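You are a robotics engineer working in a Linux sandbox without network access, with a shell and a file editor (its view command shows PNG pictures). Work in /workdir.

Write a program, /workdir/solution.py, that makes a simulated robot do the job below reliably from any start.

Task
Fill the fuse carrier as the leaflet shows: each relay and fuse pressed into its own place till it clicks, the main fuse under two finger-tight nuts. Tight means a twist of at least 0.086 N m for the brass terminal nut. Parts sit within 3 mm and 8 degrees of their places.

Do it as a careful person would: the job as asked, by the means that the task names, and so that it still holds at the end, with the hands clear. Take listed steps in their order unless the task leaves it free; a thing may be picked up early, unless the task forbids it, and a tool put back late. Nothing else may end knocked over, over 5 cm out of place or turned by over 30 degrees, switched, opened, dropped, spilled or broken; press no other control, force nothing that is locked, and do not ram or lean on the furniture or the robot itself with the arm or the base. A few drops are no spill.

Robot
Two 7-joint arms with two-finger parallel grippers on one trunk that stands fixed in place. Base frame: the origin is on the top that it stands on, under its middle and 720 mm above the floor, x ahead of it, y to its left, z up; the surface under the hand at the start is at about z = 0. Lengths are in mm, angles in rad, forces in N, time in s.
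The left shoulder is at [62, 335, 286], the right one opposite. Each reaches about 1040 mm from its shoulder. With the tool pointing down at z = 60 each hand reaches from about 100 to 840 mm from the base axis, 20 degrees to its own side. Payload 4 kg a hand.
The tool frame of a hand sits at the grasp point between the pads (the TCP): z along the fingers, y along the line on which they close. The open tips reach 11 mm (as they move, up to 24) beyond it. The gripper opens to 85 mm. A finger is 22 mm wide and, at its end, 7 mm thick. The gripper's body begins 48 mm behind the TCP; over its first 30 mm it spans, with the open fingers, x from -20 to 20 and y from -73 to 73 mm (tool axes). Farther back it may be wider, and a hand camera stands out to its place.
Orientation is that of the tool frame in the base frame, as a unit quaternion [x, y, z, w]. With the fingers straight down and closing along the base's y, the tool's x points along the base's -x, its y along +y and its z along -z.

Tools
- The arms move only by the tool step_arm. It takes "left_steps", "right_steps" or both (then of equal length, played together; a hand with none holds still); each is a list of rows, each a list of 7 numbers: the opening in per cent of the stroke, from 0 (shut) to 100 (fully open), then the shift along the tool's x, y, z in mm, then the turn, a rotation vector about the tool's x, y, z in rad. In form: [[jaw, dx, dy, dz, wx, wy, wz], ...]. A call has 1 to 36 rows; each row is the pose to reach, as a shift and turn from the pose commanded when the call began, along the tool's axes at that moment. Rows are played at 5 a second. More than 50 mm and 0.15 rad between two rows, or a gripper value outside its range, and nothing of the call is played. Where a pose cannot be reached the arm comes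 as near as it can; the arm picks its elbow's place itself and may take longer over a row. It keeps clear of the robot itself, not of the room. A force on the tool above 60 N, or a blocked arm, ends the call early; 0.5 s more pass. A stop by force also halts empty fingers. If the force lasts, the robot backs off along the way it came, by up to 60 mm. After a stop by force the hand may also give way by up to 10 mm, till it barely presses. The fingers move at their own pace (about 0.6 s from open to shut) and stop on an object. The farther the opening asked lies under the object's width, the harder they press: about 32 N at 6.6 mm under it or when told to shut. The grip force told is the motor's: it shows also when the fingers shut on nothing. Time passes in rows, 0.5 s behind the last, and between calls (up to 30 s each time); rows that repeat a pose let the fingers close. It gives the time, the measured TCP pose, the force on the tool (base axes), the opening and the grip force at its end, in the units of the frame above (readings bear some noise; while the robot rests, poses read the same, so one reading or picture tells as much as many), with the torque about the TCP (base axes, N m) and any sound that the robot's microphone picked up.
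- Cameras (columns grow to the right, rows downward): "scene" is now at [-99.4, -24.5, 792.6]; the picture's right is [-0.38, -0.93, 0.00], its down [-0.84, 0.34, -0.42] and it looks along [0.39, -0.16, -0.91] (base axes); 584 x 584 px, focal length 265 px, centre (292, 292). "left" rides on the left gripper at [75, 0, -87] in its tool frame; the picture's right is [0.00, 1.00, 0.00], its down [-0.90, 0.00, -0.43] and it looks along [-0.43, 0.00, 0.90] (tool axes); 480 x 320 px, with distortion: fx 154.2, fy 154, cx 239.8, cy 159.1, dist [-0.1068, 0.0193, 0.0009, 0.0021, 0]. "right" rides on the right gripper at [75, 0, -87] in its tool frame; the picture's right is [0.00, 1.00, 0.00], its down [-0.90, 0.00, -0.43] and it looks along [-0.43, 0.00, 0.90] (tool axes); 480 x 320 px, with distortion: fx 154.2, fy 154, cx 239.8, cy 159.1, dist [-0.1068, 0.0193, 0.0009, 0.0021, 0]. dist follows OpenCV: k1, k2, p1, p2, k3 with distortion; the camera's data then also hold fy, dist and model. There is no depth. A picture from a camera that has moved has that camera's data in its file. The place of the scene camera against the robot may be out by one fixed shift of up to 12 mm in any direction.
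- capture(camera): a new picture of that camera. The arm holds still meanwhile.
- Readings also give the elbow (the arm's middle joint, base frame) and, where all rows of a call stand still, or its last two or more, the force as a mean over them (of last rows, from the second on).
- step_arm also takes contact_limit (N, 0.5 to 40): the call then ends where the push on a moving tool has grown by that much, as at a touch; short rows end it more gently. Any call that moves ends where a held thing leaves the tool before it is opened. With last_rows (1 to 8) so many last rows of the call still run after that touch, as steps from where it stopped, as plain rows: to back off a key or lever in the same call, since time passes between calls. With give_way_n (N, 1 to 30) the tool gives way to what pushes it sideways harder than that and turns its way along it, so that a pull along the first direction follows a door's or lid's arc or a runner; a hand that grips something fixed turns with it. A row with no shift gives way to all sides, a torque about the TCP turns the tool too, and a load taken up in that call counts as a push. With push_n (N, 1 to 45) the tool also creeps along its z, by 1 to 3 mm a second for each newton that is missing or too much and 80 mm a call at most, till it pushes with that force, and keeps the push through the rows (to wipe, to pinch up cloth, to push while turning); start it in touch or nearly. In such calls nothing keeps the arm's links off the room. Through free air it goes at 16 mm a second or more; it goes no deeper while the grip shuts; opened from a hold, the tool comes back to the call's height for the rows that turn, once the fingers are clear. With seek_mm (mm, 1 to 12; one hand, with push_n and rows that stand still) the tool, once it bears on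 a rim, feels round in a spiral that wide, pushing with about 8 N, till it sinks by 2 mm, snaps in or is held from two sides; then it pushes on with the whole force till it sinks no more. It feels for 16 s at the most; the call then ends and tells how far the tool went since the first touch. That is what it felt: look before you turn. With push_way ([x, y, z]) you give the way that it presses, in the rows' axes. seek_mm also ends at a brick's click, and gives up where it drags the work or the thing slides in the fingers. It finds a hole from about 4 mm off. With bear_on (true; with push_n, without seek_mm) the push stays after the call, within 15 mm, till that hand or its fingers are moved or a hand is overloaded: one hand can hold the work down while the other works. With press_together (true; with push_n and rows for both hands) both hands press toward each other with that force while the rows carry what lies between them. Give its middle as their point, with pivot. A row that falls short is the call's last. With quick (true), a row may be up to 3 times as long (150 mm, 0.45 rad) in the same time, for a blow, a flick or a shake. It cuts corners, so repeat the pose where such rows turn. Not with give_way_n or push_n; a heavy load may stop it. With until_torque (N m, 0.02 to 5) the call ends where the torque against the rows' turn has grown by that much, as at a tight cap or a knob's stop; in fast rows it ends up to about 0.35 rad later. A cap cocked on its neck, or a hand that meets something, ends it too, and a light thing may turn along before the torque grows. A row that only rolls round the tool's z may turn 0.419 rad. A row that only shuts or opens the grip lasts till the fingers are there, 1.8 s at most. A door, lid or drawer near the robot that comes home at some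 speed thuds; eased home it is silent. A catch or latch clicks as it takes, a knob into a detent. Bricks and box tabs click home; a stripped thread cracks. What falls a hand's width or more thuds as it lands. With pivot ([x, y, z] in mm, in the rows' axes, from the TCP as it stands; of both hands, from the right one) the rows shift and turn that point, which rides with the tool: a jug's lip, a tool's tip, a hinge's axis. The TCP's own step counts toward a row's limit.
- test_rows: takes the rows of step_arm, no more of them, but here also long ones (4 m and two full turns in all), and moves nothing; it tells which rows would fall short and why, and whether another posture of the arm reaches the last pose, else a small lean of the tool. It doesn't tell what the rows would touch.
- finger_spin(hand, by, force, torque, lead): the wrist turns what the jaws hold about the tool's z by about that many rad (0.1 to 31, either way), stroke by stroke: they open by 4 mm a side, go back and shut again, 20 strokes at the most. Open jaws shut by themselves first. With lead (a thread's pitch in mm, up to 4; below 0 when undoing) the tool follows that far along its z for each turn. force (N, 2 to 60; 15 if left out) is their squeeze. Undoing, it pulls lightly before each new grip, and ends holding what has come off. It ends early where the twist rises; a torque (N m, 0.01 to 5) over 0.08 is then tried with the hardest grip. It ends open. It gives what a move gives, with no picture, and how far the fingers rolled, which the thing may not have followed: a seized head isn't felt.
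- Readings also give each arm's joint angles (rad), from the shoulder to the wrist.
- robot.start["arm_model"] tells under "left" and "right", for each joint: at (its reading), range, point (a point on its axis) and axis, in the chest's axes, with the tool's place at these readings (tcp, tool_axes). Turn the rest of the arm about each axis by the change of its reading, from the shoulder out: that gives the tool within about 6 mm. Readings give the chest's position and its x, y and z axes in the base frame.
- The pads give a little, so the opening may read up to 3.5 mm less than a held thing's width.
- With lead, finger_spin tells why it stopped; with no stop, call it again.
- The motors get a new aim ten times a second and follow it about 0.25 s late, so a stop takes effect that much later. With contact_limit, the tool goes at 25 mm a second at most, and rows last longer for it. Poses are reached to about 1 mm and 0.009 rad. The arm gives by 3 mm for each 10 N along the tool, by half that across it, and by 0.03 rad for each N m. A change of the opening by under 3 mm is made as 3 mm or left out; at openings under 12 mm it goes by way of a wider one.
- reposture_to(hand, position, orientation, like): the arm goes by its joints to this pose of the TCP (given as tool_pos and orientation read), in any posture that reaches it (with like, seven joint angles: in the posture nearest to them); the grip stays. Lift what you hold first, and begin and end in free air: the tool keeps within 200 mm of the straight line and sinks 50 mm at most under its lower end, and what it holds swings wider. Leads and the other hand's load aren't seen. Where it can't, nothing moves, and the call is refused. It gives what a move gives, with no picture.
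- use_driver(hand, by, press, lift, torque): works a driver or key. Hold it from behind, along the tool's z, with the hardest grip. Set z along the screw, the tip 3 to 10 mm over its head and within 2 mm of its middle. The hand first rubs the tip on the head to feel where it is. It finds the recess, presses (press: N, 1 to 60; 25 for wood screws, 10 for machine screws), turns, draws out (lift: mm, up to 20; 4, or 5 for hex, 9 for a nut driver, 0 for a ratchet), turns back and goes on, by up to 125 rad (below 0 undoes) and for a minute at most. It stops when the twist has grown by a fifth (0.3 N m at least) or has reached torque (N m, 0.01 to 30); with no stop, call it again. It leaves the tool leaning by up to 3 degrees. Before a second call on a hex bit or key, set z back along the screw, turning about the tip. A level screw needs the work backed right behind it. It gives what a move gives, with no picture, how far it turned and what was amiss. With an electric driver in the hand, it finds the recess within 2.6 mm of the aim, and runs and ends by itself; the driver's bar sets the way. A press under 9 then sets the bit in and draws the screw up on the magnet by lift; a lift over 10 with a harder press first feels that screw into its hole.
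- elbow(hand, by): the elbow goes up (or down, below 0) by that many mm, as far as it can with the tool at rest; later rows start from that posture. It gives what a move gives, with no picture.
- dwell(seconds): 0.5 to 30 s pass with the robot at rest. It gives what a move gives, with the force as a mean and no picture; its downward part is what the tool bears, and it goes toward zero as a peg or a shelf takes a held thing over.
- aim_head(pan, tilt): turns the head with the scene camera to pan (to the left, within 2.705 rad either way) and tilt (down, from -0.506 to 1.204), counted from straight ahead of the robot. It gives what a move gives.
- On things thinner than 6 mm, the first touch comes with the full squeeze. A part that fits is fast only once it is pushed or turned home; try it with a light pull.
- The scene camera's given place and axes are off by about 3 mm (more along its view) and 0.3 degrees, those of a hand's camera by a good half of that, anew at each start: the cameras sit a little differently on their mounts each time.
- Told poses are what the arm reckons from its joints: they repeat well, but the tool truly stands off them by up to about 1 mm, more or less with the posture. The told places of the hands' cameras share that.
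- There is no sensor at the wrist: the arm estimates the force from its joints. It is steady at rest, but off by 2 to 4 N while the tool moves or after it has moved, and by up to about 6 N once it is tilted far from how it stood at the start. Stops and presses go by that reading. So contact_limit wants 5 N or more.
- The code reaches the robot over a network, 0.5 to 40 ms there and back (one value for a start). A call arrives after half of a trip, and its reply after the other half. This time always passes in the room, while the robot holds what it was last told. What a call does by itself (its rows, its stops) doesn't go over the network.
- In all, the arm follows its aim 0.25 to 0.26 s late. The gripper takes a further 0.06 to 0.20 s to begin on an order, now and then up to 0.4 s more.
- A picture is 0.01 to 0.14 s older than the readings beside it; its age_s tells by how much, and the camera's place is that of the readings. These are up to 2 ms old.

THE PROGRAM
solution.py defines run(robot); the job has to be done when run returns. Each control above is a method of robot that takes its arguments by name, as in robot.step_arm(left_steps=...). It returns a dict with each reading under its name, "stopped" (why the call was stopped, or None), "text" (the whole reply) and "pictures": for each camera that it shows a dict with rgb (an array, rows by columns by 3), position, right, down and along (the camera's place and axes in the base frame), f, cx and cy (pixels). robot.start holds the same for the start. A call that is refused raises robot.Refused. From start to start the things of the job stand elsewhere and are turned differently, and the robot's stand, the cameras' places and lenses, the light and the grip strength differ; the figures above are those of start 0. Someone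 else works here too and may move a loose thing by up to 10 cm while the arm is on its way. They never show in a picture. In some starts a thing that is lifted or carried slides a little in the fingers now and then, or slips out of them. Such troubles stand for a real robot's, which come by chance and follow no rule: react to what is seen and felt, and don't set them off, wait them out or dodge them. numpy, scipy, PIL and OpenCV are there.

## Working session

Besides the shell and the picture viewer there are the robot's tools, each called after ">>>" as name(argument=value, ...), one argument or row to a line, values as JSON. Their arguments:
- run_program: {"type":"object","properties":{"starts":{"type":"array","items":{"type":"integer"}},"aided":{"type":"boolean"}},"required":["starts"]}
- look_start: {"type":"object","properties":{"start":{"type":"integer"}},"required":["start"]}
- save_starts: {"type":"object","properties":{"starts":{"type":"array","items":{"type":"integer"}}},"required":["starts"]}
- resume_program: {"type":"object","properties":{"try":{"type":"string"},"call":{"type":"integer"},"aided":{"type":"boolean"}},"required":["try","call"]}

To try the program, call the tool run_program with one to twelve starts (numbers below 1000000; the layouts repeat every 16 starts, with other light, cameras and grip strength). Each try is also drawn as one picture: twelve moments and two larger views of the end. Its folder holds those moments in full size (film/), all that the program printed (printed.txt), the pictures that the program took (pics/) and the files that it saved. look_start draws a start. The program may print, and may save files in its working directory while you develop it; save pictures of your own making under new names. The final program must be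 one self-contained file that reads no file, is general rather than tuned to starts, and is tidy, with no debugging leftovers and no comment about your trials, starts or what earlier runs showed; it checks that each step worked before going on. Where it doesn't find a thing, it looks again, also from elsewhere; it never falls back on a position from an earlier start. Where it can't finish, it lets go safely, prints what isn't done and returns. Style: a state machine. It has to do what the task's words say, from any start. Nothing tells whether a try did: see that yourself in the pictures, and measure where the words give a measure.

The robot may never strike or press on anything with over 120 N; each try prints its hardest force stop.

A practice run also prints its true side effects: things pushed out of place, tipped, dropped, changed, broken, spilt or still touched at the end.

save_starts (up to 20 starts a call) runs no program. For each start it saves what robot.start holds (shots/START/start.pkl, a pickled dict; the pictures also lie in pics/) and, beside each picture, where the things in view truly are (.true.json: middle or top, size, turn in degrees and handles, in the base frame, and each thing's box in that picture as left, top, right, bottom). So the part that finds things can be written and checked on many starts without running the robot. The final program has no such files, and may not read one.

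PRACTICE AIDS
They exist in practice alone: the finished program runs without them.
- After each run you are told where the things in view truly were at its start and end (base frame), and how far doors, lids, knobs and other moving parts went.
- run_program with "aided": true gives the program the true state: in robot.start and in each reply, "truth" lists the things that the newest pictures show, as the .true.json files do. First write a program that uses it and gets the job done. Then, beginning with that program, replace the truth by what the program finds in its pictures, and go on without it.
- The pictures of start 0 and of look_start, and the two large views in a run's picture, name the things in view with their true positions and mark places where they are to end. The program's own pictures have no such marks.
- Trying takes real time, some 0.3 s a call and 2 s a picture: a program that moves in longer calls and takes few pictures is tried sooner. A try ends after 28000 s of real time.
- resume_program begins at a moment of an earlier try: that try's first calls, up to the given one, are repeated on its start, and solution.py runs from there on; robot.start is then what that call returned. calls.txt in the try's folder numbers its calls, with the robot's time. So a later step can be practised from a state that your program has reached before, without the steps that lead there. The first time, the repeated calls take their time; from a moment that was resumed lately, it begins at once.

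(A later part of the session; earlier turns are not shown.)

```bash
cd /workdir; cat src/40_parts.py
```

```text
# ---------------------------------------------------------------- finding the parts

# Colours as shares of red, green and blue, after the picture is balanced on the bench's top.
TOP_TONE = np.array([0.787, 1.0, 0.796], np.float32)
SHARES = {"red": (0.68, 0.17, 0.15), "orange": (0.595, 0.305, 0.1), "brass": (0.485, 0.375, 0.14),
          "yellow": (0.495, 0.41, 0.095), "green": (0.195, 0.555, 0.25), "blue": (0.14, 0.28, 0.58),
          "pink": (0.425, 0.262, 0.313)}
PLAIN = ("black", "grey")
WOOD_HUE = 0.54


def hue_and_strength(shares):
    """Polar coordinates of colours about a point between grey and the top's green."""
    shares = np.asarray(shares, np.float32)
    red, green, blue = np.moveaxis(shares - np.float32((0.322, 0.354, 0.324)), -1, 0)
    a, b = (2 * red - green - blue) / math.sqrt(6), (green - blue) / math.sqrt(2)
    return np.arctan2(b, a), np.hypot(a, b)


class Tints:
    """What each pixel of a view says for and against the parts' materials."""

    def __init__(self, view, top_colour):
        tone = view.rgb * (TOP_TONE / top_colour)
        soft = cv2.GaussianBlur(tone, (0, 0), 0.6) + 0.03
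        shares = soft / soft.sum(axis=2, keepdims=True)
        self.hue, self.strength = hue_and_strength(shares)
        green, light = shares[..., 1] - 1 / 3, tone.mean(axis=2)
        weight = ((np.abs(green - 0.05) < 0.028) & (self.strength < 0.09) & (light > 0.4) & (view.bare > 0))

        def nearby(values, usual):
            sums = [cv2.GaussianBlur(cv2.resize(image, None, fx=0.25, fy=0.25, interpolation=cv2.INTER_AREA), (0, 0), 4)
                    for image in (values * weight, weight.astype(np.float32))]
            return cv2.resize((sums[0] + 0.01 * usual) / (sums[1] + 0.01), light.shape[::-1])

        self.light = light / nearby(light, TOP_TONE.mean())
        self.whiteness = tone.min(axis=2)
        self.vivid = ramp(self.strength, 0.06, 0.12)
        self.top = (ramp(green / nearby(green, 0.052), 0.25, 0.75) * ramp(self.light, 0.25, 0.45)
                    * ramp(self.light, 1.7, 1.3) * ramp(self.strength, 0.17, 0.1))
        self.free, self.bare = view.free.astype(np.float32), view.bare.astype(np.float32)
        self.wood = view.wood
        self.cache = {}

    def own(self, colour):
        """How surely each pixel has a colour."""
        if colour in PLAIN:
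            return (1 - self.top) * (1 - self.vivid) * self.bare
        off = np.abs(wrap(self.hue - hue_and_strength(SHARES[colour])[0]))
        own = ramp(off, 0.36, 0.2) * (ramp(self.strength, 0.1, 0.17) if colour == "green" else self.vivid)
        if colour in ("orange", "brass", "yellow"):
            own *= 1 - self.wood * np.maximum(ramp(np.abs(wrap(self.hue - WOOD_HUE)), 0.2, 0.12),
                                              ramp(self.strength, 0.2, 0.14))
        if colour == "blue":
            own *= np.maximum(self.bare, ramp(self.strength, 0.17, 0.22))
        return own * self.free

    def evidence(self, colour):
        """Two channels from -1 to 1: for a body of a colour, and for metal or white."""
        if colour not in self.cache:
            own, pale = self.own(colour), (1 - self.top) * (1 - self.vivid)
            other = 0.3 * self.free * (self.vivid if colour in PLAIN else 1)
            against = self.top * self.free
            body = own - (1 - own) * np.maximum(against, other)
            metal = 0.7 * (pale * self.bare - np.maximum(against, self.vivid * self.free) * (1 - pale))
            self.cache[colour] = np.dstack([body, metal]).astype(np.float32)
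        return self.cache[colour]


PAINTS = {"body": (255, 0), "metal": (0, 255), "cap": (0, 255), "hole": (0, 0)}


@functools.lru_cache(maxsize=None)
def paint_list(kind):
    solids = kind.solids + kind.marks
    corners = [solid.corners() for solid in solids]
    return solids, np.vstack(corners), np.cumsum([0] + [len(c) for c in corners])


def paint(view, kind, frame):
    """How a part would show: its cover of the pixels by body and by metal, and where that patch begins."""
    solids, corners, ends = paint_list(kind)
    pixels = view.project(apply(frame, corners))
    low = np.floor(pixels.min(axis=0)).astype(int) - 1
    width, height = np.minimum(np.ceil(pixels.max(axis=0)).astype(int) + 2 - low, 200)
    fine = np.round(((pixels - low + 0.5) * 4 - 0.5) * 4).astype(np.int32)
    canvas = np.zeros((4 * height, 4 * width, 2), np.uint8)
    eye = (view.eye - frame[:3, 3]) @ frame[:3, :3]

    def layer(i):
        """The body lies at 0; what sticks out of a face is before or behind it as that face is seen or not."""
        centre = solids[i].frame[:3, 3]
        if i == 0:
            return 0
        axis = np.abs((centre - solids[0].frame[:3, 3]) / (solids[0].half + solids[0].radius)).argmax()
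        outward = np.sign(centre[axis] - solids[0].frame[axis, 3])
        before = outward * (eye[axis] - solids[0].frame[axis, 3]) > solids[0].half[axis] + solids[0].radius * (axis < 2)
        return i if before else i - len(solids)

    for i in sorted(range(len(solids)), key=layer):
        cv2.fillConvexPoly(canvas, cv2.convexHull(fine[ends[i]:ends[i + 1]]), PAINTS[solids[i].material], shift=2)
    return cv2.resize(canvas, (width, height), interpolation=cv2.INTER_AREA).astype(np.float32) / 255, low


def patch(image, low, shape):
    """A piece of an image, with zeros beyond its border."""
    out = np.zeros(tuple(shape[:2]) + image.shape[2:], np.float32)
    x0, y0 = np.maximum(low, 0)
    x1, y1 = np.minimum(low + shape[1::-1], image.shape[1::-1])
    if x1 > x0 and y1 > y0:
        out[y0 - low[1]:y1 - low[1], x0 - low[0]:x1 - low[0]] = image[y0:y1, x0:x1]
    return out


def support(views, kind, colour, frame):
    """The evidence for a part in a frame, and the most that the views could give, both in pixels."""
    total = most = 0.0
    for view in views:
        cover, low = paint(view, kind, frame)
        total += float((cover * patch(view.tints.evidence(colour), low, cover.shape)).sum())
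        most += float((cover[..., 0] * patch(view.tints.free, low, cover.shape)).sum()
                      + 0.4 * (cover[..., 1] * patch(view.tints.bare, low, cover.shape)).sum())
    return total, most


def resting_frames(kind):
    """The turns in which a part may lie on a level top, each with its height and the index of that way to lie."""
    for index, up in enumerate(kind.rests):
        rotation = turn_onto(up, Z)
        height = -(kind.corners @ up).min()
        half_turn = abs(up[2]) > 0.5 or kind is MAIN
        yaws = [0] if kind is NUT and half_turn else np.arange(12 if half_turn else 24) * math.pi / 12
        for yaw in yaws:
            yield index, pose(Z * height, turn(Z * yaw) @ rotation)


def ground_under(view, pixel, room):
    """Where the ray of a pixel meets the top that it shows."""
    for frame, half in room.tops():
        point = view.hit(pixel, frame[2, 3] + 6)
        if (np.abs(apply(inverse(frame), point)[:2]) < half - 3).all():
            return frame[2, 3]
    return 0.0


def guesses(view, pixel, ground, sort):
    """The best frame of a sort of part near a pixel for each way that it may lie, with its evidence."""
    kind, colour = sort
    evidence, best = view.tints.evidence(colour), {}
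    for index, frame in resting_frames(kind):
        frame = moved(frame, Z * ground)
        core = apply(frame, (kind.low + kind.high) / 2)
        centre = view.hit(pixel, core[2])
        frame = moved(frame, centre - core)
        cover, low = paint(view, kind, frame)
        play = math.ceil(7 / view.scale(centre))
        field = patch(evidence, low - play, np.add(cover.shape[:2], 2 * play))
        match = cv2.matchTemplate(field, cover, cv2.TM_CCORR)
        if match.max() > best.get(index, (0,))[0]:
            shift = np.array(np.unravel_index(match.argmax(), match.shape)[::-1]) - play
            best[index] = (match.max(), moved(frame, view.hit(pixel + shift, core[2]) - centre))
    return [(value * (0.9 if index else 1), index, frame) for index, (value, frame) in best.items()]


def settled(views, sort, frame):
    """Refines a lying part's frame. Two views give its height and lean as well."""
    kind, colour = sort
    ray = frame[:3, 3] - views[0].eye
    ray /= ray[2]
    size = support(views, kind, colour, frame)[1]

    def frame_at(v):
        v = np.pad(v, (0, 6 - len(v)))
        return twisted(moved(frame, (v[0], v[1], 0) + ray * v[3]), (v[4], v[5], v[2]))

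    def score(v):
        stray = 0.002 * abs(v[3]) + 0.12 * math.hypot(*v[4:]) if len(v) > 3 else 0
        trial = frame_at(v)
        sunk = max(0, -1 - apply(trial, kind.corners)[:, 2].min())
        return support(views, kind, colour, trial)[0] - size * (stray + 0.02 * sunk)

    if len(views) == 1:
        best, value = climb(score, np.zeros(3), (1.5, 1.5, 0.1), 2)
    else:
        start = max(((0, 0, 0, lift, 0, 0) for lift in range(-45, 46, 3)), key=score)
        best, value = climb(score, start, (1.2, 1.2, 0.1, 2, 0.16, 0.16), 3)
    return value, frame_at(best)


def colours_of(view, blob):
    """The colours that a blob of pixels may have, each with a weight."""
    tints = view.tints
    strength = tints.strength[blob]
    if np.median(tints.vivid[blob]) < 0.5:
        light = np.median(tints.light[blob])
        return {"black": ramp(light, 1.1, 0.7) ** 0.5, "grey": ramp(light, 0.55, 0.95) ** 0.5}
    sound = strength >= np.percentile(strength, 60)
    hue = np.angle((strength * np.exp(1j * tints.hue[blob]))[sound].sum())
    return {colour: 1 - (wrap(hue - hue_and_strength(shares)[0]) / 0.55) ** 2 for colour, shares in SHARES.items()}


def identify(views, blob, room):
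    """The part that a blob of the first view shows, or None."""
    view = views[0]
    depth = cv2.distanceTransform(blob.astype(np.uint8), cv2.DIST_L2, 3)
    pixel = np.array(ndimage.center_of_mass(np.maximum(depth - 0.6 * depth.max(), 0))[::-1])
    weights, ground = colours_of(view, blob), ground_under(view, pixel, room)
    ranked = sorted(((value * weights[sort[1]], index, sort, frame) for sort in SORTS if weights.get(sort[1], 0) > 0.5
                     for value, index, frame in guesses(view, pixel, ground, sort)), key=lambda guess: -guess[0])
    results = []
    for rough, index, sort, frame in ranked[:3 + len(views)]:
        if rough > 0.65 * ranked[0][0]:
            value, frame = settled(views, sort, frame)
            results.append((value * weights[sort[1]] * (0.9 if index else 1), sort, frame))
    if not results:
        return None
    best, sort, frame = max(results, key=lambda result: result[0])
    total, most = support(views, *sort, frame)
    thing = Thing(*sort, frame, total / max(most, 1), {sort for value, sort, _ in results if value > 0.6 * best})
    thing.blur = view.scale(thing.middle)
    return thing if thing.merit > 0.4 else None


def blobs_in(view, room):
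    """Masks of the patches that may be loose parts, the most vivid colours first, each with its place."""
    tints = view.tints
    clear = 1 - view.cover(room.fitted_solids() + placed(STUDS, room.carrier) + placed([SHEET], room.leaflet), 2.5)
    for colours, least in ((("green",), 70), (("blue",), 70), (("red", "pink"), 70), (("yellow", "brass"), 60),
                           (("orange",), 70), (("black",), 380)):
        mask = (np.max([tints.own(colour) for colour in colours], axis=0) > 0.5) & (clear > 0)
        mask = cv2.morphologyEx(mask.astype(np.uint8), cv2.MORPH_CLOSE, np.ones((3, 3), np.uint8))
        count, labels, stats, centres = cv2.connectedComponentsWithStats(mask)
        for i in np.nonzero(stats[1:, 4] > 8)[0] + 1:
            place = view.hit(centres[i], 6)
            if room.on_bench(place, 0) and least < stats[i, 4] * view.scale(place) ** 2 < 9000:
                yield labels == i, place


def sees_well(view, places, mask=None):
    """Which places on the bench a view shows from above, near enough and with their surroundings."""
    around = np.asarray(places)[..., None, :] + [(14, 0, 0), (-14, 0, 0), (0, 14, 0), (0, -14, 0)]
    return (view.slant(places) < 0.9) & (view.scale(places) < 2.9) & view.shows(around, mask).all(axis=-1)


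def take_stock(view, room):
    """Brings the list of loose parts up to date with a view."""
    taken = np.zeros_like(view.free)
    for thing in list(room.loose):
        total, most = support([view], *thing.sort, thing.frame)
        if sees_well(view, thing.middle, view.bare) and (total < 0.2 * most or view.scale(thing.middle) < 0.7 * thing.blur):
            room.loose.remove(thing)
        else:
            taken |= view.cover(thing.solids(), 4)
    for blob, place in blobs_in(view, room):
        for _ in range(2):
            rest = blob & (taken == 0)
            if rest.sum() < 0.35 * blob.sum() or not sees_well(view, place):
                break
            thing = identify([view], rest, room)
            if thing is None:
                break
            room.loose.append(thing)
            taken |= view.cover(thing.solids(), 4)


def examine(views, thing, room):
    """What two near views show at the place of a loose part, or None."""
    others = views[0].cover([solid for other in room.loose if other is not thing for solid in other.solids()], 0)
    near = views[0].cover([disc(*thing.middle[:2], 22, thing.middle[2] - 8, thing.middle[2] + 14)], 0) > others
    blobs = [blob & (others == 0) for blob, _ in blobs_in(views[0], room) if (blob & near).sum() > 0.25 * blob.sum()]
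    for blob in sorted(blobs, key=lambda blob: -(views[0].tints.own(thing.colour) * blob * near).sum())[:2]:
        found = identify(views, blob, room)
        if found:
            return found
    return None


def whiteness_of(views, frame, patch_points):
    """How white a flat patch on a part's top shows, in the view that faces it best."""
    view = max(views, key=lambda view: unit(view.eye - frame[:3, 3]) @ frame[:3, 2])
    return float(view.sample(view.tints.whiteness, apply(frame, patch_points)).mean())


def right_way_round(views, thing):
    """A held part's frame, turned among those that look alike so that stripe or cap are where they show."""
    if thing.kind is RELAY:
        stripe = level_grid(pose(Z * RELAY.high[2]), np.linspace(-11.4, -9.4, 3), np.linspace(-7, 7, 8))
        frames = [thing.frame @ pose(rotation=turn(Z * k * math.pi / 2)) for k in range(4)]
        whites = np.array([whiteness_of(views, frame, stripe) for frame in frames])
        return frames[np.abs(whites - np.median(whites)).argmax()]
    if thing.kind is CARTRIDGE:
        frames = [thing.frame, thing.frame @ pose(rotation=turn(X * math.pi))]
        return max(frames, key=lambda frame: support(views, *thing.sort, frame)[0])
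    return thing.frame


def held_frame(views, thing, tool):
    """Where a held part sits: it may have slid along the pads and turned between them."""
    kind, colour = thing.sort
    pivot = apply(tool, Z * (tip_reach(20) - 5))
    size = max(support(views, kind, colour, thing.frame)[1], 1)

    def frame_at(v):
        swing = turn(tool[:3, 1] * v[2])
        offset = swing @ (thing.middle - pivot) + tool[:3, :3] @ (v[0], v[3], v[1])
        return pose(pivot + offset, swing @ thing.frame[:3, :3])

    def score(v):
        stray = 0.004 * math.hypot(v[0], v[1]) + 0.15 * abs(v[2]) + 0.01 * v[3] ** 2
        return support(views, kind, colour, frame_at(v))[0] / size - stray

    starts = itertools.product((0, -4, 4, -8, 8), (0, -4, 4, 8), (0, -0.2, 0.2, -0.45, 0.45), (0,))
    return frame_at(climb(score, max(starts, key=score), (1.6, 1.6, 0.08, 0.8), 4)[0] * (1, 1, 1, 0))
```

```bash
cd /workdir; cat src/45_arm.py
```

```text
# ---------------------------------------------------------------- moving the arms

# Balls that enclose an arm: shares of the upper arm and forearm, and places in the tool frame, with their radii.
UPPER_BALLS = np.array([(0.45, 58), (0.6, 58), (0.74, 58), (0.87, 58), (1.0, 62)])
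FORE_BALLS = np.array([(0.25, 52), (0.5, 48), (0.75, 48), (1.0, 52)])
WRIST_BALLS = np.array([(0, 0, -255, 48), (0, 0, -200, 50), (30, 0, -175, 42)], float)
HAND_BALLS = np.array([(0, 0, -120, 60), (86, 0, -97, 29), (-40, 0, -100, 28), (0, 45, -62, 41), (0, -45, -62, 41),
                       (0, 32, -25, 32), (0, -32, -25, 32), (0, 20, 8, 25), (0, -20, 8, 25), (0, 0, 28, 33)], float)
BALL_RADII = np.concatenate([UPPER_BALLS[:, 1], FORE_BALLS[:, 1], WRIST_BALLS[:, 3], HAND_BALLS[:, 3]])
LINKS = slice(0, len(BALL_RADII) - len(HAND_BALLS))
HAND = slice(LINKS.stop, None)
TRAVEL_MARGIN = 14.0
STROKE = 2.4                # how far the hand turns a nut with one grip


def travel_cost(a, b):
    """About the time for a move by the joints."""
    span = np.abs(a - b)
    return 0.7 * span.max(axis=-1) + 0.1 * span.sum(axis=-1)


def joint_path(a, b):
    """Postures along a move by the joints, close enough for no part of the arm to jump."""
    return np.linspace(a, b, math.ceil(np.abs(b - a) @ (14, 14, 11, 11, 6, 6, 2)) + 2)


def shortened(waypoints, free):
    """A path without the waypoints that it can do without, and with the others drawn in."""
    for _ in range(3):
        i = 1
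        while i < len(waypoints) - 1:
            before, after = waypoints[i - 1], waypoints[i + 1]
            inward = 0.7 * waypoints[i] + 0.15 * (before + after)
            if free(before, after):
                del waypoints[i]
                continue
            if free(before, inward) and free(inward, after):
                waypoints[i] = inward
            i += 1
    return waypoints


class Station:
    """The postures in which an arm can go straight through some poses, each row with its cost."""

    def __init__(self, arm, poses, postures, costs):
        self.arm, self.poses, self.postures, self.costs = arm, poses, postures, costs

    def __bool__(self):
        return len(self.costs) > 0

    def costs_from(self, joints):
        return self.costs + travel_cost(joints[..., None, :], self.postures[:, 0])

    def cost(self):
        return self.costs_from(self.arm.joints).min()

    def only(self, rows):
        return Station(self.arm, self.poses, self.postures[rows], self.costs[rows])


class Arm:
    """One arm with its hand, its camera and what it holds."""

    def __init__(self, rig, hand):
        self.rig, self.hand = rig, hand
        self.chain = Chain(rig.readings["arm_model"][hand], np.array(rig.readings["chest position"]))
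        self.side = np.sign(self.chain.shoulder[1])
        self.aim, self.opening = self.tool, self.gap
        self.mount_error = np.eye(4)
        self.load = None            # the thing that it holds
        self.grip = None            # that thing's frame in the tool frame
        self.retreat = []           # the poses by which it draws back while it is among things
        self.top_colour = None      # the bench's colour as its camera shows it
        self.random = np.random.default_rng(0)

    def reading(self, name):
        return np.array(self.rig.readings[f"{self.hand}_{name}"], float)

    @property
    def tool(self):
        return pose(self.reading("tool_pos"), Rotation.from_quat(self.reading("orientation")).as_matrix())

    @property
    def joints(self):
        return self.reading("joint angles")

    @property
    def gap(self):
        return float(np.clip(self.reading("finger_gap"), 0, FULL_GAP))

    @property
    def other(self):
        return next(arm for arm in self.rig.arms if arm is not self)

    # ------------------------------------------------ its shape

    def balls(self, joints):
        elbow, wrist, tcp, rotation = (part[:, None] for part in self.chain.forward(joints))
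        riding = np.vstack([WRIST_BALLS, HAND_BALLS])[:, :3] @ rotation[:, 0].transpose(0, 2, 1) + tcp
        upper = self.chain.shoulder + UPPER_BALLS[:, :1] * (elbow - self.chain.shoulder)
        return np.concatenate([upper, elbow + FORE_BALLS[:, :1] * (wrist - elbow), riding], axis=1)

    def solids(self, joints=None):
        """The links and the hand as they stand, or would in a posture."""
        elbow, wrist, tcp, rotation = (part[0] for part in self.chain.forward(self.joints if joints is None else joints))
        tool = self.tool if joints is None else pose(tcp, rotation)
        upper, fore = unit(elbow - self.chain.shoulder), unit(wrist - elbow)
        links = [rod(self.chain.shoulder + 40 * upper, elbow + 50 * upper, 60),
                 rod(elbow - 45 * fore, wrist + 45 * fore, 52),
                 disc(0, 0, 50, -self.chain.hand - 45, -145).placed(tool),
                 block(35, 0, 35, 46, -190, -150).placed(tool)]
        return links + placed(hand_solids(round(self.gap)), tool)

    @staticmethod
    def own_room(balls):
        """How far the hand stays from its own upper arm."""
        spans = np.linalg.norm(balls[:, HAND, None] - balls[:, None, :len(UPPER_BALLS)], axis=-1)
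        return (spans - BALL_RADII[HAND, None] - UPPER_BALLS[:, 1]).min(axis=(1, 2))

    def clearance(self, joints, bulk, which=slice(None)):
        """How far the arm stays from the solids and from itself, in each of a stack of postures."""
        balls = self.balls(joints)
        return np.minimum((bulk.distance(balls[:, which]) - BALL_RADII[which]).min(axis=1), self.own_room(balls))

    # ------------------------------------------------ planning

    def discomfort(self, joints):
        """The cost of postures near a joint's end or a singularity, with the elbow low, or far across."""
        slack = self.chain.slack(joints)
        cost = 3 * np.maximum(0.4 - slack, 0).sum(axis=1) + 4 * np.maximum(0.35 - np.abs(joints[:, 5]), 0)
        cost += 2 * np.maximum(0.2 - np.abs(joints[:, 1]), 0) + 6 * np.maximum(0.6 - joints[:, 3], 0)
        elbow, wrist, _, _ = self.chain.forward(joints)
        cost += np.maximum(480 - elbow[:, 2], 0) / 150 + np.maximum(-self.side * wrist[:, 1] - 150, 0) / 250
        return np.where((slack.min(axis=1) > 0.03) & (joints[:, 3] > 0.25), cost, np.inf)

    def station(self, poses, bulk=None):
        """The ways to stand at the first of some poses so that straight moves reach the others."""
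        postures, costs = None, None
        for tool in reversed(poses):
            joints = self.chain.postures(tool)
            if not len(joints):
                return Station(self, poses, np.zeros((0, len(poses), 7)), np.zeros(0))
            cost = self.discomfort(joints)
            if bulk is not None:
                room = self.clearance(joints, bulk, LINKS)
                cost = np.where(room > 4, cost + np.maximum(30 - room, 0) / 20, np.inf)
            if postures is None:
                postures, costs = joints[:, None], cost
            else:
                jump = (np.abs(joints[:, None] - postures[:, 0]) * (1, 1, 1, 1, 1, 1, 0.3)).max(axis=-1)
                nearest = jump.argmin(axis=1)
                jump = jump.min(axis=1)
                costs = np.where(jump < 0.7, np.maximum(costs[nearest], cost) + jump, np.inf)
                postures = np.concatenate([joints[:, None], postures[nearest]], axis=1)
        return Station(self, poses, postures, costs).only(np.isfinite(costs))

    def room_table(self, joints, bulk):
        """All the distances that a stack of postures has to keep; a load stays low and over the bench."""
        balls = self.balls(joints)
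        room = bulk.distances(balls).reshape(*balls.shape[:2], -1) - BALL_RADII[:, None]
        room = np.c_[room.reshape(len(joints), -1), self.own_room(balls)]
        if self.load:
            tcp, (low, high) = self.chain.forward(joints)[2], self.rig.room.bench
            room = np.c_[room, tcp[:, :2] - low - 60, high - 150 - tcp[:, :2], 450 - tcp[:, 2]]
        return room

    def route(self, goal, bulk):
        """Waypoints of a free path by the joints, or None. Two trees of postures grow till they meet.

        What is closer than the margin at either end may only fall back from there.
        """
        ends = np.array([self.joints, goal])
        at_ends = self.room_table(ends, bulk)

        def free(a, b):
            path = joint_path(a, b)
            away = np.abs(path - ends[:, None]).max(axis=2, keepdims=True)
            needed = np.minimum((at_ends[:, None] - 2 + 15 * away).min(axis=0), TRAVEL_MARGIN)
            return bool((self.room_table(path, bulk) >= needed).all())

        if free(*ends):
            return list(ends)
        trees = [[[ends[0]]], [[ends[1]]]]
        for count in range(500):
            spread = min(0.2 + count / 300, 1.0) * np.array([1, 1, 1, 1, 1, 1, 0.4])
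            aim = self.random.normal(ends[0] + self.random.uniform(-0.2, 1.2) * (ends[1] - ends[0]), spread)
            aim = np.clip(aim, self.chain.range[:, 0] + 0.12, self.chain.range[:, 1] - 0.12)
            branches = []
            for tree, reach in zip(trees[::1 - 2 * (count % 2)], (0.5, 9)):
                branch = tree[travel_cost(np.array([branch[-1] for branch in tree]), aim).argmin()]
                aim = branch[-1] + (aim - branch[-1]) * min(1, reach / np.abs(aim - branch[-1]).max())
                if not free(branch[-1], aim):
                    break
                tree.append(branch + [aim])
                branches.append(tree[-1])
            else:
                first, second = branches[::1 - 2 * (count % 2)]
                return shortened(first + second[-2::-1], free)
        return None

    def obstacles(self):
        return Bulk(self.rig.room.bounds() + self.rig.room.fixtures() + self.other.solids() + [
            Solid(thing.frame, np.ptp(thing.kind.corners, axis=0) / 2)
            for thing in self.rig.room.loose + list(self.rig.room.fitted.values())])

    # ------------------------------------------------ moving

    def follow(self, waypoints):
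        """Moves by the joints, in stretches over which the tool keeps near a straight line."""
        for path in map(joint_path, waypoints, waypoints[1:]):
            _, _, tcp, rotation = self.chain.forward(path)
            i = 0
            while i < len(path) - 1:
                for j in range(len(path) - 1, i, -1):
                    stray = np.linalg.norm(tcp[i:j + 1] - np.linspace(tcp[i], tcp[j], j - i + 1), axis=1).max()
                    if stray < 150 and tcp[i:j + 1, 2].min() > min(tcp[i, 2], tcp[j, 2]) - 30:
                        break
                self.rig.call("reposture_to", hand=self.hand, position=tcp[j].tolist(), like=path[j].tolist(),
                              orientation=Rotation.from_matrix(rotation[j]).as_quat().tolist())
                self.aim, i = pose(tcp[j], rotation[j]), j
                if self.rig.stopped or np.abs(self.joints - path[j]).max() > 0.5:
                    self.aim = self.tool
                    raise Trouble(f"the {self.hand} arm didn't get there: {self.rig.stopped or 'another posture'}")
                self.check_hold()

    def make_way(self, solids, wanted):
        """Draws back toward its own side, so that some solids have the wanted room or as much as may be."""
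        bulk, avoid, now = self.obstacles(), Bulk(solids), self.joints
        room = self.clearance(now, avoid)[0]
        if room > wanted / 2:
            return
        goals = []
        for azimuth, radius, height in self.random.uniform((-0.1, 280, -60), (1.6, 560, 160), (14, 3)):
            offset = (radius * math.cos(azimuth), self.side * radius * math.sin(azimuth), height)
            goals.append(self.chain.postures(pose(self.chain.shoulder + offset, DOWN)))
        goals = np.vstack(goals)
        goals[:, 6] = np.clip(now[6], -2.5, 2.5)
        goals = goals[np.argsort(travel_cost(goals, now))[:400]]
        goals = np.vstack([now + share * (goals - now) for share in (0.35, 0.65, 1)])
        rooms = self.clearance(goals, avoid)
        costs = self.discomfort(goals) + travel_cost(goals, now) + np.maximum(wanted - rooms, 0) / 12
        costs[(rooms < max(room, 0) + 10) | (self.clearance(goals, bulk) < 30)] = np.inf
        for row in np.argsort(costs)[:30:10]:
            waypoints = np.isfinite(costs[row]) and self.route(goals[row], bulk)
            if waypoints:
                return self.follow(waypoints)

    def fits_beside(self, postures, bulk):
        """Whether the arm keeps off some solids in a stack of postures, be it narrowly with its hand."""
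        _, _, tcp, rotation = self.chain.forward(postures[0])
        return (self.clearance(postures, bulk, LINKS).min() > 10
                and hand_clearance(pose(tcp[0], rotation[0]), self.gap, bulk, 9) > 8)

    def travel(self, station, alone=False):
        """Goes through free air to a station's first pose. The other arm makes way unless it has to stay."""
        crowding = self.clearance(station.postures[:, 0], Bulk(self.other.solids()), LINKS)
        order = np.argsort(station.costs_from(self.joints) + np.where(crowding < 15, 9 if alone else 1, 0))
        for attempt, share in enumerate((0, 0, 0.1, 0.25, 0.5)):
            postures = station.postures[order[int(share * len(order))]]
            if attempt == 1 and not self.load:
                self.make_way(self.other.solids(), 200)
            if not alone:
                swept = np.linspace(self.joints, postures[0], 7)[4:]
                self.other.make_way([solid for joints in (*swept, postures[-1]) for solid in self.solids(joints)], 80)
            waypoints = self.fits_beside(postures, Bulk(self.other.solids())) and self.route(postures[0], self.obstacles())
            if waypoints:
                return self.follow(waypoints)
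        raise Trouble(f"the {self.hand} arm finds no free way")

    def rows_to(self, target, pace):
        distance, angle = apart(self.aim, target)
        count, back = min(max(1, math.ceil(max(distance / pace, angle / 0.13))), 32), inverse(self.aim)
        steps = [back @ between(self.aim, target, k / count) for k in range(1, count + 1)]
        return [[100 * self.opening / FULL_GAP, *step[:3, 3].tolist(), *turn_of(step[:3, :3]).tolist()] for step in steps]

    def move(self, target=None, opening=None, pace=40.0, hold=1, **options):
        """Moves the tool on a straight line. Tells whether the call was stopped."""
        if opening is not None:
            self.opening = float(min(opening, FULL_GAP))
        target = self.aim if target is None else target
        rows = self.rows_to(target, pace)
        self.rig.call("step_arm", **{f"{self.hand}_steps": rows + rows[-1:] * hold}, **options)
        strayed = self.rig.stopped or "push_n" in options or apart(self.tool, target)[0] > 12
        self.aim = self.tool if strayed else target
        self.check_hold()
        return bool(self.rig.stopped)

    def reach(self, target, **options):
        """A straight move that has to arrive."""
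        self.move(target, **options)
        distance, angle = apart(self.tool, target)
        if distance > 2.5 or angle > 0.04:
            raise Trouble(f"the {self.hand} hand ended {distance:.0f} mm from its aim: {self.rig.stopped}")

    def trim(self, target):
        """Takes out what the tool falls short of a pose."""
        self.reach(target, hold=2)
        for _ in range(2):
            error = target[:3, 3] - self.tool[:3, 3]
            if np.linalg.norm(error) > 0.45:
                self.move(moved(self.aim, error), hold=2)

    def push(self, force, **options):
        """Presses straight down."""
        self.move(hold=9, push_n=force, push_way=(-self.aim[2, :3]).tolist(), **options)

    def stroke(self, lead, torque):
        """Turns what lies between the fingers by one stroke and opens; tells how far they rolled."""
        self.rig.call("finger_spin", hand=self.hand, by=STROKE, lead=lead, torque=torque)
        self.aim, self.opening = self.tool, self.gap
        rolled = re.search(r"fingers rolled: *([-\d.]+)", self.rig.readings["text"])
        return float(rolled.group(1)) if rolled else 0.0

    def close_on(self, tool, opening, grasp):
        """From a stand-off, goes to a grasp and shuts the fingers; they have to meet the part's width."""
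        self.move(opening=opening)
        self.retreat = [self.aim]
        if self.move(tool, pace=6, contact_limit=8):
            short = apart(self.tool, tool)[0]
            if short > 3:
                raise Trouble(f"the fingers touch something {short:.0f} mm short of the part")
            self.move(moved(self.aim, 0.8 * unit(self.retreat[0][:3, 3] - tool[:3, 3])))
        self.move(opening=0, hold=2)
        gap = self.gap
        if gap < 5 or abs(gap - grasp.width) > (12 if grasp.rough else 4.6 if grasp.width == NUT.high[0] * 2 else 2.5):
            self.move(opening=opening)
            raise Trouble(f"the fingers shut at {gap:.0f} mm, not at {grasp.width:.0f}")

    def let_go(self, opening):
        self.load = None
        self.move(opening=opening, hold=2)
        self.withdraw()

    def withdraw(self):
        """Goes back out of the narrow place that the hand is in."""
        while self.retreat:
            self.move(self.retreat.pop(0), pace=25)

    def check_hold(self):
        if self.load and self.gap < 5:
            raise Trouble(f"the {self.load.name} has left the fingers")
        if self.load:
            self.load.frame = self.tool @ self.grip

    def take(self, thing, frame):
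        """Notes that the shut fingers hold a part, which they have centred and squared between them."""
        grip = inverse(self.tool) @ frame
        if thing.kind is not NUT:
            across = grip[:3, np.abs(grip[1, :3]).argmax()]
            grip = twisted(grip, turn_of(turn_onto(across, np.sign(across[1]) * Y)))
        grip[1, 3] -= apply(grip, (thing.kind.low + thing.kind.high) / 2)[1]
        self.load, self.grip = thing, grip
        self.check_hold()

    def picture(self):
        return self.rig.robot.capture(camera=self.hand)["pictures"][self.hand]

    def look(self):
        return self.rig.view(self.picture(), self)

    def look_twice(self, target):
        """Two views of a point, with the hand turned about its fingers between them."""
        self.move(hold=2)
        views, bulk = [self.look()], self.obstacles()

        def room(roll):
            joints = self.joints + np.append(np.zeros(6), roll * self.chain.sign[6])
            turned = [rolled_by(self.aim, roll * share) for share in (0.33, 0.67, 1)]
            least = min(20 * self.chain.slack(joints)[6], *(hand_clearance(tool, self.gap, bulk, 8) for tool in turned))
            return least * (1 - 0.6 * self.rig.room.hidden(target, turned[-1]))

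        roll = max((0.7, -0.7, 0.4, -0.4), key=room)
        self.move(rolled_by(self.aim, roll) if room(roll) > 2 else backed(self.aim, 40), hold=3)
        return views + [self.look()]


class Rig:
    """The robot: its latest readings, its arms and the room that it knows."""

    def __init__(self, robot):
        self.robot, self.readings = robot, dict(robot.start)
        self.arms = [Arm(self, hand) for hand in HANDS]
        self.room = Room([arm.chain.shoulder for arm in self.arms])
        self.clicks = 0

    @property
    def stopped(self):
        return self.readings.get("stopped")

    def call(self, name, **arguments):
        try:
            self.readings.update(getattr(self.robot, name)(**arguments))
        except self.robot.Refused as refusal:
            raise Trouble(f"{name} was refused: {refusal}") from None
        self.clicks += bool(re.search(r"heard:.*(snap|click)", self.readings["text"]))

    def view_as_at(self, owner, picture, readings):
        """The view of a picture that was taken at earlier readings."""
        now, self.readings = self.readings, readings
        view, self.readings = self.view(picture, owner), now
        return view

    def view(self, picture, owner=None):
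        """A picture, with what the robot hides in it marked and, once the room is known, its colours sorted."""
        view = View(picture, owner.mount_error if owner else np.eye(4))
        behind = []
        view.free &= 1 - view.cover(POST[:3] + self.room.columns, 3)
        for arm in self.arms:
            solids = arm.solids()
            links, hand = (solids[:2], solids[4:-4]) if arm is owner else (solids[:4], solids[4:])
            if arm.load:
                side = apply(inverse(arm.tool), view.eye)[1]
                far = [finger for finger, sign in zip(hand[:6], (-1, 1) * 3) if sign * side < arm.gap / 2]
                hand, behind = [solid for solid in hand if solid not in far], behind + far
            view.free &= 1 - (view.cover(links, 3) | view.cover(hand, 0.5 if arm is owner or arm.load else 3))
        if owner:
            view.expect(self.room, behind)
            top = (greenness(view.rgb) > 0.06) & (view.bare > 0)
            if top.sum() > 8000 or owner.top_colour is None:
                owner.top_colour = np.median(view.rgb[top], axis=0) if top.any() else 90 * TOP_TONE
            view.tints = Tints(view, owner.top_colour)
        return view
```

```bash
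cd /workdir; cat src/50_plan.py src/55_search.py
```

```text
# ---------------------------------------------------------------- choosing grasps and places

STAND_OFF = 70.0
HOVER = 85.0
OVER_RIM = 22.0
STRAIGHT_DOWN = [(Z * STAND_OFF,)]
HAND_OVER_COST = 3.0
PARK_COST = 16.0


class Grasp:
    """A pose of the tool in a part's frame. A rough one only serves to get the part out into the open."""

    def __init__(self, tool, width, cost=0.0, rough=False, margin=1.0):
        self.tool, self.width, self.cost, self.rough = tool, width, cost, rough
        self.margin = margin        # the room that the hand wants with it
        self.lean = math.acos(np.clip(-tool[2, 2], -1, 1))


@functools.lru_cache(maxsize=None)
def grasps_of(kind):
    """The grasps with the pads flat on two sides of a part's body, the firmest first."""
    middle, half = (kind.low + kind.high) / 2, (kind.high - kind.low) / 2
    grasps = []
    for along, across in itertools.permutations(range(3), 2):
        if np.ptp(kind.corners[:, across]) > 2 * half[across] + 1:
            continue
        aside, width = 3 - along - across, 2 * half[across]
        face = np.stack(np.meshgrid(*[np.arange(0.5 - h, h) if i != across else [0] for i, h in enumerate(half)]), -1)
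        face = middle + face.reshape(-1, 3)
        deepest = min(2 * half[along] - (3.5 if kind is NUT else 1.7), 21)
        depths = [deepest] + [depth for depth in (14, 10.5, 8, 6, 4.3) if depth < deepest - 1.2]
        for sign, flip, depth, lean, slide in itertools.product(
                (1, -1), (1, -1), depths, (0, 0.1, -0.1, 0.26, -0.26, 0.46, -0.46, 0.68, -0.68),
                (0, 4, -4, 8, -8, 12, -12, 15, -15)):
            approach, closing = sign * np.eye(3)[along], flip * np.eye(3)[across]
            rotation = np.array([np.cross(closing, approach), closing, approach]).T @ spins(lean, 1)
            tip = middle + approach * (depth - half[along] - PAD_HALF * abs(math.sin(lean))) + slide * np.eye(3)[aside]
            local = (face - tip) @ rotation
            area = np.count_nonzero((np.abs(local[:, 0]) < PAD_HALF) & (local[:, 2] < 0))
            if area >= 50:
                cost = 1.2 * math.log(460 / area) + 2.5 * abs(lean) + 0.03 * abs(slide)
                grasps.append(Grasp(pose(tip - tip_reach(width) * rotation[:, 2], rotation), width, cost))
    return sorted(grasps, key=lambda grasp: grasp.cost)


def rough_grasps(thing):
    """Grasps from above at any turn, across whatever corners of the part lie between the pads."""
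    corners = [solid.corners() for solid in thing.solids()]
    shares = np.linspace(0, 1, 8)[:, None, None, None]
    points = np.vstack([(c[:, None] + shares * (c - c[:, None])).reshape(-1, 3) for c in corners])
    grasps = []
    for yaw, lean, slide, lift in itertools.product(np.arange(24) * math.pi / 12, (0, 0.3, -0.3), (0, 6, -6, 12, -12),
                                                    (1.7, 4.5, 7.7)):
        frame = pose((*thing.middle[:2], points[:, 2].min() + lift), turn(Z * yaw) @ DOWN) @ pose(X * slide)
        frame = moved(frame @ pose(rotation=spins(lean, 1)), Z * PAD_HALF * abs(math.sin(lean)))
        local = apply(inverse(frame), points)
        local = local[(np.abs(local[:, 0]) < PAD_HALF) & (local[:, 2] < -1.5)]
        if len(local) < 20:
            continue
        low, high = local[:, 1].min(), local[:, 1].max()
        skew = abs(local[local[:, 1] < low + 1, 0].mean() - local[local[:, 1] > high - 1, 0].mean()) / (high - low + 1)
        if 7 < high - low < 72 and skew < 0.5:
            tool = frame @ pose((0, (low + high) / 2, -tip_reach(high - low)))
            cost = 3 + 3 * skew + 2.5 * abs(lean) + 0.06 * abs(slide) + 0.2 * lift
            grasps.append(Grasp(inverse(thing.frame) @ tool, high - low, cost, rough=True))
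    return sorted(grasps, key=lambda grasp: grasp.cost)


@functools.lru_cache(maxsize=50000)
def hands_fit(a, b):
    """Whether two hands leave each other room on one part, while either is open."""
    return all(hand_clearance(inverse(one.tool) @ two.tool, two.width + 10, hand_bulk(round(one.width)))
               > 1.2 + a.margin for one, two in ((a, b), (b, a)))


def overhead_posture(arm, room):
    """A posture with the hand over the carrier's sockets, in which it can roll all the way round."""
    bulk, options = Bulk(room.solids()), []
    for x, y, z in itertools.product((0, 50), (20, -40, 80), (110, 150)):
        station = arm.station([pose(apply(room.carrier, (x, y, z)), DOWN)], bulk)
        if station:
            postures = station.postures[:, 0] * [1, 1, 1, 1, 1, 1, 0]
            costs = arm.discomfort(postures) + travel_cost(postures[:, :6], arm.joints[:6])
            options.append((costs.min() + (x + abs(y - 20) + z) / 60, postures[costs.argmin()]))
    if not options:
        raise Trouble(f"the {arm.hand} hand doesn't reach over the carrier")
    return min(options, key=lambda option: option[0])[1]


class Move:
    """A planned use of one arm: its grasp, the part's frame, the station, how wide it opens there, and the cost."""

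    def __init__(self, grasp, frame, station, opening, cost):
        self.grasp, self.frame, self.station, self.opening, self.cost = grasp, frame, station, opening, cost
        self.arm, self.tool = station.arm, frame @ grasp.tool


class Planner:
    """Plans how one step's part gets from where it is to its place."""

    def __init__(self, rig, step):
        self.rig, self.room, self.step, self.kind = rig, rig.room, step, LEAFLET[step][0]
        self.fixed = Bulk(self.room.bounds() + self.room.fixtures())
        self.round_place = Bulk(self.fixed.solids + self.room.fitted_solids()).near(self.room.place(step)[:3, 3], 260)
        self.seatings = {}
        self.shunned = []

    def shun(self, arm, tool):
        """Notes an arm's pose that didn't work out."""
        self.shunned.append((arm, tool))
        self.seatings.clear()

    def dislike(self, arm, tool):
        return sum(1.5 for other, bad in self.shunned
                   if other is arm and apart(bad, tool)[0] < 25 and apart(bad, tool)[1] < 0.3)

    def entry(self, arm, grasp, frame, ways, bulk, plays, rolls=()):
        """The move that brings a grasp down to a frame, or None.

        It takes the first of some ways in that the arm can go, each a list of offsets, and the widest play that fits.
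        Once there, the hand has to be free for the given rolls.
        """
        tool = frame @ grasp.tool
        for play in plays:
            room = hand_clearance(tool, grasp.width + play, bulk)
            if room > grasp.margin:
                break
        else:
            return None
        rolled = [rolled_by(moved(tool, Z * 5), roll) for roll in rolls]
        stations = (arm.station([moved(tool, offset) for offset in way] + [tool] + rolled, self.fixed) for way in ways)
        station = next(filter(None, stations), None)
        if not station or any(hand_clearance(passed, grasp.width + play, bulk) < grasp.margin for passed in
                              [moved(tool, Z * 12), moved(tool, Z * 30), station.poses[0]] + rolled):
            return None
        cost = 0.1 * (plays[0] - play) + 0.3 * max(1.7 - room, 0) + self.dislike(arm, tool)
        return Move(grasp, frame, station, grasp.width + play, cost)

    def may_seat(self, grasp):
        if self.kind is NUT:
            return grasp.lean < 0.06 and np.linalg.norm(inverse(grasp.tool)[:2, 3]) < 1.8
        return grasp.lean < 0.5

    def seat_frames(self, grasp, inward):
        """Groups of frames in which the part may go home, each with its cost; the better groups come first.

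        A nut goes on with the fingers closing along the main fuse, and tilts a little where the arm needs that.
        """
        place = self.room.place(self.step)
        frames = [rolled_by(place, k * math.pi) for k in range(self.kind.symmetry)]
        if self.kind is not NUT:
            return [list(zip(frames, (0, 0.8)))]
        closing = math.atan2(*grasp.tool[1::-1, 1])
        tilting = np.cross(Z, unit(inward)) * np.sign(np.linalg.norm(inward) - 450)
        return [[(twisted(rolled_by(frame, -closing), tilt * tilting), 200 * tilt) for frame in frames]
                for tilt in (0, 0.02, 0.035, 0.05, 0.07, 0.1)]

    def seating(self, arm, grasp):
        """The best move that puts the part home with a grasp, or None."""
        if grasp.rough or not self.may_seat(grasp):
            return None
        if (arm, grasp) not in self.seatings:
            inward = (arm.chain.shoulder - self.room.place(self.step)[:3, 3]) * (1, 1, 0)
            ways = [(Z * HOVER + shift * unit(inward), Z * OVER_RIM) for shift in (0, 35)]
            rolls = np.linspace(0, STROKE, 7)[1:] if self.kind is NUT else ()
            moves = []
            for group in self.seat_frames(grasp, inward):
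                for frame, cost in group if not moves else ():
                    move = self.entry(arm, grasp, frame, ways, self.round_place, (9, 6, 3.5), rolls)
                    if move:
                        move.cost += cost + 4 * grasp.lean + min(move.station.costs.min(), 4)
                        moves.append(move)
            self.seatings[arm, grasp] = min(moves, key=lambda move: move.cost, default=None)
        return self.seatings[arm, grasp]

    def takers(self, arm):
        """The arm's ways to put the part home, the best first."""
        if arm not in self.seatings:
            grasps = [grasp for grasp in grasps_of(self.kind) if grasp.lean < 0.3]
            moves = filter(None, (self.seating(arm, grasp) for grasp in grasps[:500]))
            self.seatings[arm] = sorted(itertools.islice(moves, 80), key=lambda move: move.grasp.cost + move.cost)
        return self.seatings[arm]

    def take_overs(self, giver, grasp):
        """The other arm's seating moves whose grasps fit beside the giver's, the best first."""
        return (move for move in self.takers(giver.other) if not grasp.rough and hands_fit(grasp, move.grasp))

    def onward(self, arm, grasp):
        """The cost of the rest of the step once an arm holds the part."""
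        seating = self.seating(arm, grasp)
        if seating:
            return seating.cost
        taker = next(self.take_overs(arm, grasp), None)
        return HAND_OVER_COST + taker.grasp.cost + taker.cost if taker else PARK_COST

    def least_onward(self, arm, grasp):
        if self.may_seat(grasp) and self.takers(arm):
            return self.takers(arm)[0].cost - 0.5
        takers = self.takers(arm.other)
        return min(HAND_OVER_COST + takers[0].grasp.cost + takers[0].cost, PARK_COST) if takers else PARK_COST

    def best_pick(self, grasps, frame, bulk):
        best, floors = None, {}
        for grasp, arm in itertools.product(grasps, self.rig.arms):
            if best and grasp.cost + floors.get(arm, 0) + self.least_onward(arm, grasp) > best.cost:
                continue
            move = self.entry(arm, grasp, frame, STRAIGHT_DOWN, bulk, (14, 9, 5))
            if move:
                move.cost += 0.5 * move.station.cost()
                floors[arm] = min(floors.get(arm, np.inf) + 0.01, move.cost)
                move.cost += grasp.cost
                if not best or move.cost + self.least_onward(arm, grasp) < best.cost:
                    move.cost += self.onward(arm, grasp)
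                    best = move if not best or move.cost < best.cost else best
        return best

    def pick(self, thing):
        """The best move that takes up a loose part, its cost being that of the whole step; or None."""
        bulk = Bulk(self.room.solids(but=thing)).near(thing.middle, 260)
        square = [grasp for grasp in grasps_of(self.kind) if thing.frame[2, :3] @ grasp.tool[:3, 2] < -0.7]
        return self.best_pick(square, thing.frame, bulk) or self.best_pick(rough_grasps(thing), thing.frame, bulk)

    def backdrop(self, tool, point):
        """How much bare top lies behind a point as a hand's camera sees it, from 0 to 1."""
        eye = apply(tool, CAMERA_MOUNT[:3, 3])
        if eye[2] < point[2] + 30:
            return 0.0
        behind = eye + (point - eye) * eye[2] / (eye[2] - point[2])
        room = Bulk(self.room.fixtures()).distance(behind[None])[0]
        return float(ramp(room, 20, 90) * self.room.on_bench(behind, 90))

    def meeting(self, giver, held, seating):
        """Stations for a hand-over, one for the giver and one for the taker; or None."""
        taker, random = giver.other, giver.random
        turns = Rotation.random(4000, random_state=random).as_matrix()
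        give, take = turns @ held.tool[:3, 2], turns @ seating.grasp.tool[:3, 2]
        turns = turns[(give[:, 2] < 0.15) & (take[:, 2] < 0.15) & (giver.side * (take - give)[:, 1] > 0.5)]
        furniture, options = Bulk(self.room.fixtures()), []
        for rotation in turns[:220]:
            frame = pose(random.uniform((170, -280, 85), (450, 280, 230)), rotation)
            a, b = frame @ held.tool, frame @ seating.grasp.tool
            giving = giver.station([a, backed(a, STAND_OFF)])
            taking = giving and taker.station([backed(b, STAND_OFF), b])
            if taking:
                taking.costs = taking.costs + seating.station.costs_from(taking.postures[:, 1]).min(axis=1)
                below = furniture.distance(frame[None, :3, 3] * (1, 1, 0))[0]
                sight = sum(self.backdrop(backed(tool, STAND_OFF), frame[:3, 3]) for tool in (a, b))
                cost = frame[2, 3] / 90 + 1.5 * ramp(below, 70, 10) - (1.5 if giver.load.colour in PLAIN else 0.6) * sight
                options.append((cost + giving.cost() + taking.cost(), giving, taking))
        bulk = Bulk(self.room.solids())
        for _, *stations in sorted(options, key=lambda option: option[0])[:60]:
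            giving, taking = (station.only(np.min([station.arm.clearance(joints, bulk) for joints in
                                                   station.postures.transpose(1, 0, 2)], axis=0) > 16)
                              for station in stations)
            if giving and taking:
                giving = giving.only([giving.costs_from(giver.joints).argmin()])
                there = Bulk(giver.solids(giving.postures[0, 0]))
                gone = Bulk(giver.solids(giving.postures[0, 1]))
                taking = taking.only(np.min([taker.clearance(taking.postures[:, k], bulk, LINKS)
                                             for k, bulk in ((0, there), (1, there), (1, gone))], axis=0) > 25)
                if taking and taker.clearance(taking.postures[:, 0], there).max() > 0:
                    return giving, taking
        return None

    def parking(self, arm, grasp):
        """The move that lays the held part on a free spot from which the step can go on, or None."""
        thing = arm.load
        if grasp.rough:
            upright = thing.frame[:3, :3]
        else:
            up = max(np.vstack([np.eye(3), -np.eye(3)]), key=lambda axis: -axis @ grasp.tool[:3, 2])
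            upright = turn_onto(up, Z)
        bulk = Bulk(self.room.solids())
        spots = level_grid(pose(), np.arange(140, 500, 30.0), np.arange(-330, 331, 30.0)).reshape(-1, 3)
        room = Bulk(self.room.solids()[1:]).distance(spots + 12 * Z)
        rank = np.abs(spots[:, 1]) / 100 + np.abs(spots[:, 0] - 280) / 150 + np.maximum(75 - room, 0) / 10
        options = []
        for spot, yaw in itertools.product(spots[np.argsort(rank)[:8]], np.arange(8) * math.pi / 4):
            frame = pose(spot, turn(Z * yaw) @ upright)
            tips = apply(frame @ grasp.tool, hand_skin(round(grasp.width))[0])
            frame = moved(frame, Z * max(0.3 - apply(frame, thing.kind.corners)[:, 2].min(), 1.5 - tips[:, 2].min()))
            move = self.entry(arm, grasp, frame, STRAIGHT_DOWN, bulk.near(spot, 260), (12,))
            if move:
                options.append((move.cost + 0.5 * move.station.cost() + 0.1 * len(options) ** 0.5, move))
        moves = [move for _, move in sorted(options, key=lambda option: option[0])]
        for move in moves[:6] if not grasp.rough else ():
            thing.frame = move.frame
            again = self.pick(thing)
            if again and again.cost < PARK_COST:
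                return move
        return moves[0] if moves else None

    def lookout(self, target, distance):
        """The best station from which a hand's camera looks down on a target; or None."""
        bulk, options = Bulk(self.room.solids()), []
        for arm, yaw, (slant, heading) in itertools.product(
                self.rig.arms, np.arange(8) * math.pi / 4 + self.rig.arms[0].random.uniform(0, 0.8),
                ((0.3, 0), (0.0, 0), (0.4, 1.4), (0.4, -1.4), (0.55, 0))):
            ray = turn(Z * (yaw + heading)) @ (math.sin(slant), 0, -math.cos(slant))
            rotation = turn(Z * yaw) @ DOWN
            rotation = turn(0.6 * turn_of(turn_onto(rotation @ (-0.3, 0, 0.954), ray))) @ rotation
            tool = pose(target - distance * ray - rotation @ CAMERA_MOUNT[:3, 3], rotation)
            station = min(tool[0, 3], apply(tool, -Z * arm.chain.hand)[0]) > 50 and arm.station([tool])
            if station:
                cost = station.cost() + 6 * self.room.hidden(target, tool) + slant + self.dislike(arm, tool)
                options.append((cost, station))
        for _, station in sorted(options, key=lambda option: option[0]):
            station = station.only(station.arm.clearance(station.postures[:, 0], bulk) > 10)
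            if station:
                return station
        return self.lookout(target, distance + 45) if distance < 330 else None


# ---------------------------------------------------------------- searching the bench

class Search:
    """How likely each place on the bench still is to hold a part that hasn't been seen."""

    def __init__(self, room):
        self.room = room
        self.places = level_grid(pose(Z * 5), np.arange(0, room.bench[1, 0], 20), np.arange(*room.bench[:, 1], 20))
        x, y, _ = np.moveaxis(apply(inverse(room.leaflet), self.places), -1, 0)
        self.open = ((x < -10) | (np.abs(y) > 240)) & (Bulk(POST + room.columns).distance(self.places) > 10)
        x, y, _ = np.moveaxis(self.places - room.carrier[:3, 3], -1, 0)
        self.usual = (soft_box(x, 290, 30) * soft_box(y, 470, 30) + 0.02) * self.open
        self.doubt = self.usual.copy()

    def around(self, point, spread):
        return np.exp(-0.5 * ((self.places - point)[..., :2] ** 2).sum(axis=-1) / spread ** 2)

    def note(self, view):
        """Takes in what a view shows."""
        take_stock(view, self.room)
        raised = Bulk(self.room.furniture()).distance(self.places) < 4
        seen = sees_well(view, self.places) & (raised | view.shows(self.places, view.bare))
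        self.doubt *= np.where(seen, 0.05 + 0.35 * ramp(view.scale(self.places), 1.6, 2.9), 1)

    def miss(self, point):
        """Notes that a part has gone from a place."""
        self.doubt += self.open * (self.around(point, 60) + 0.2 * self.around(point, 160)) + 0.01 * self.usual

    def target(self):
        """The place to look at next, and from how far."""
        weight = cv2.GaussianBlur(self.doubt, (0, 0), 3.5) * self.open
        place = self.places[np.unravel_index(weight.argmax(), weight.shape)]
        self.doubt *= 1 - 0.6 * self.around(place, 70)
        return place + 20 * Z, 190 + 90 * float(ramp(weight.max(), 0.1, 0.4))
```

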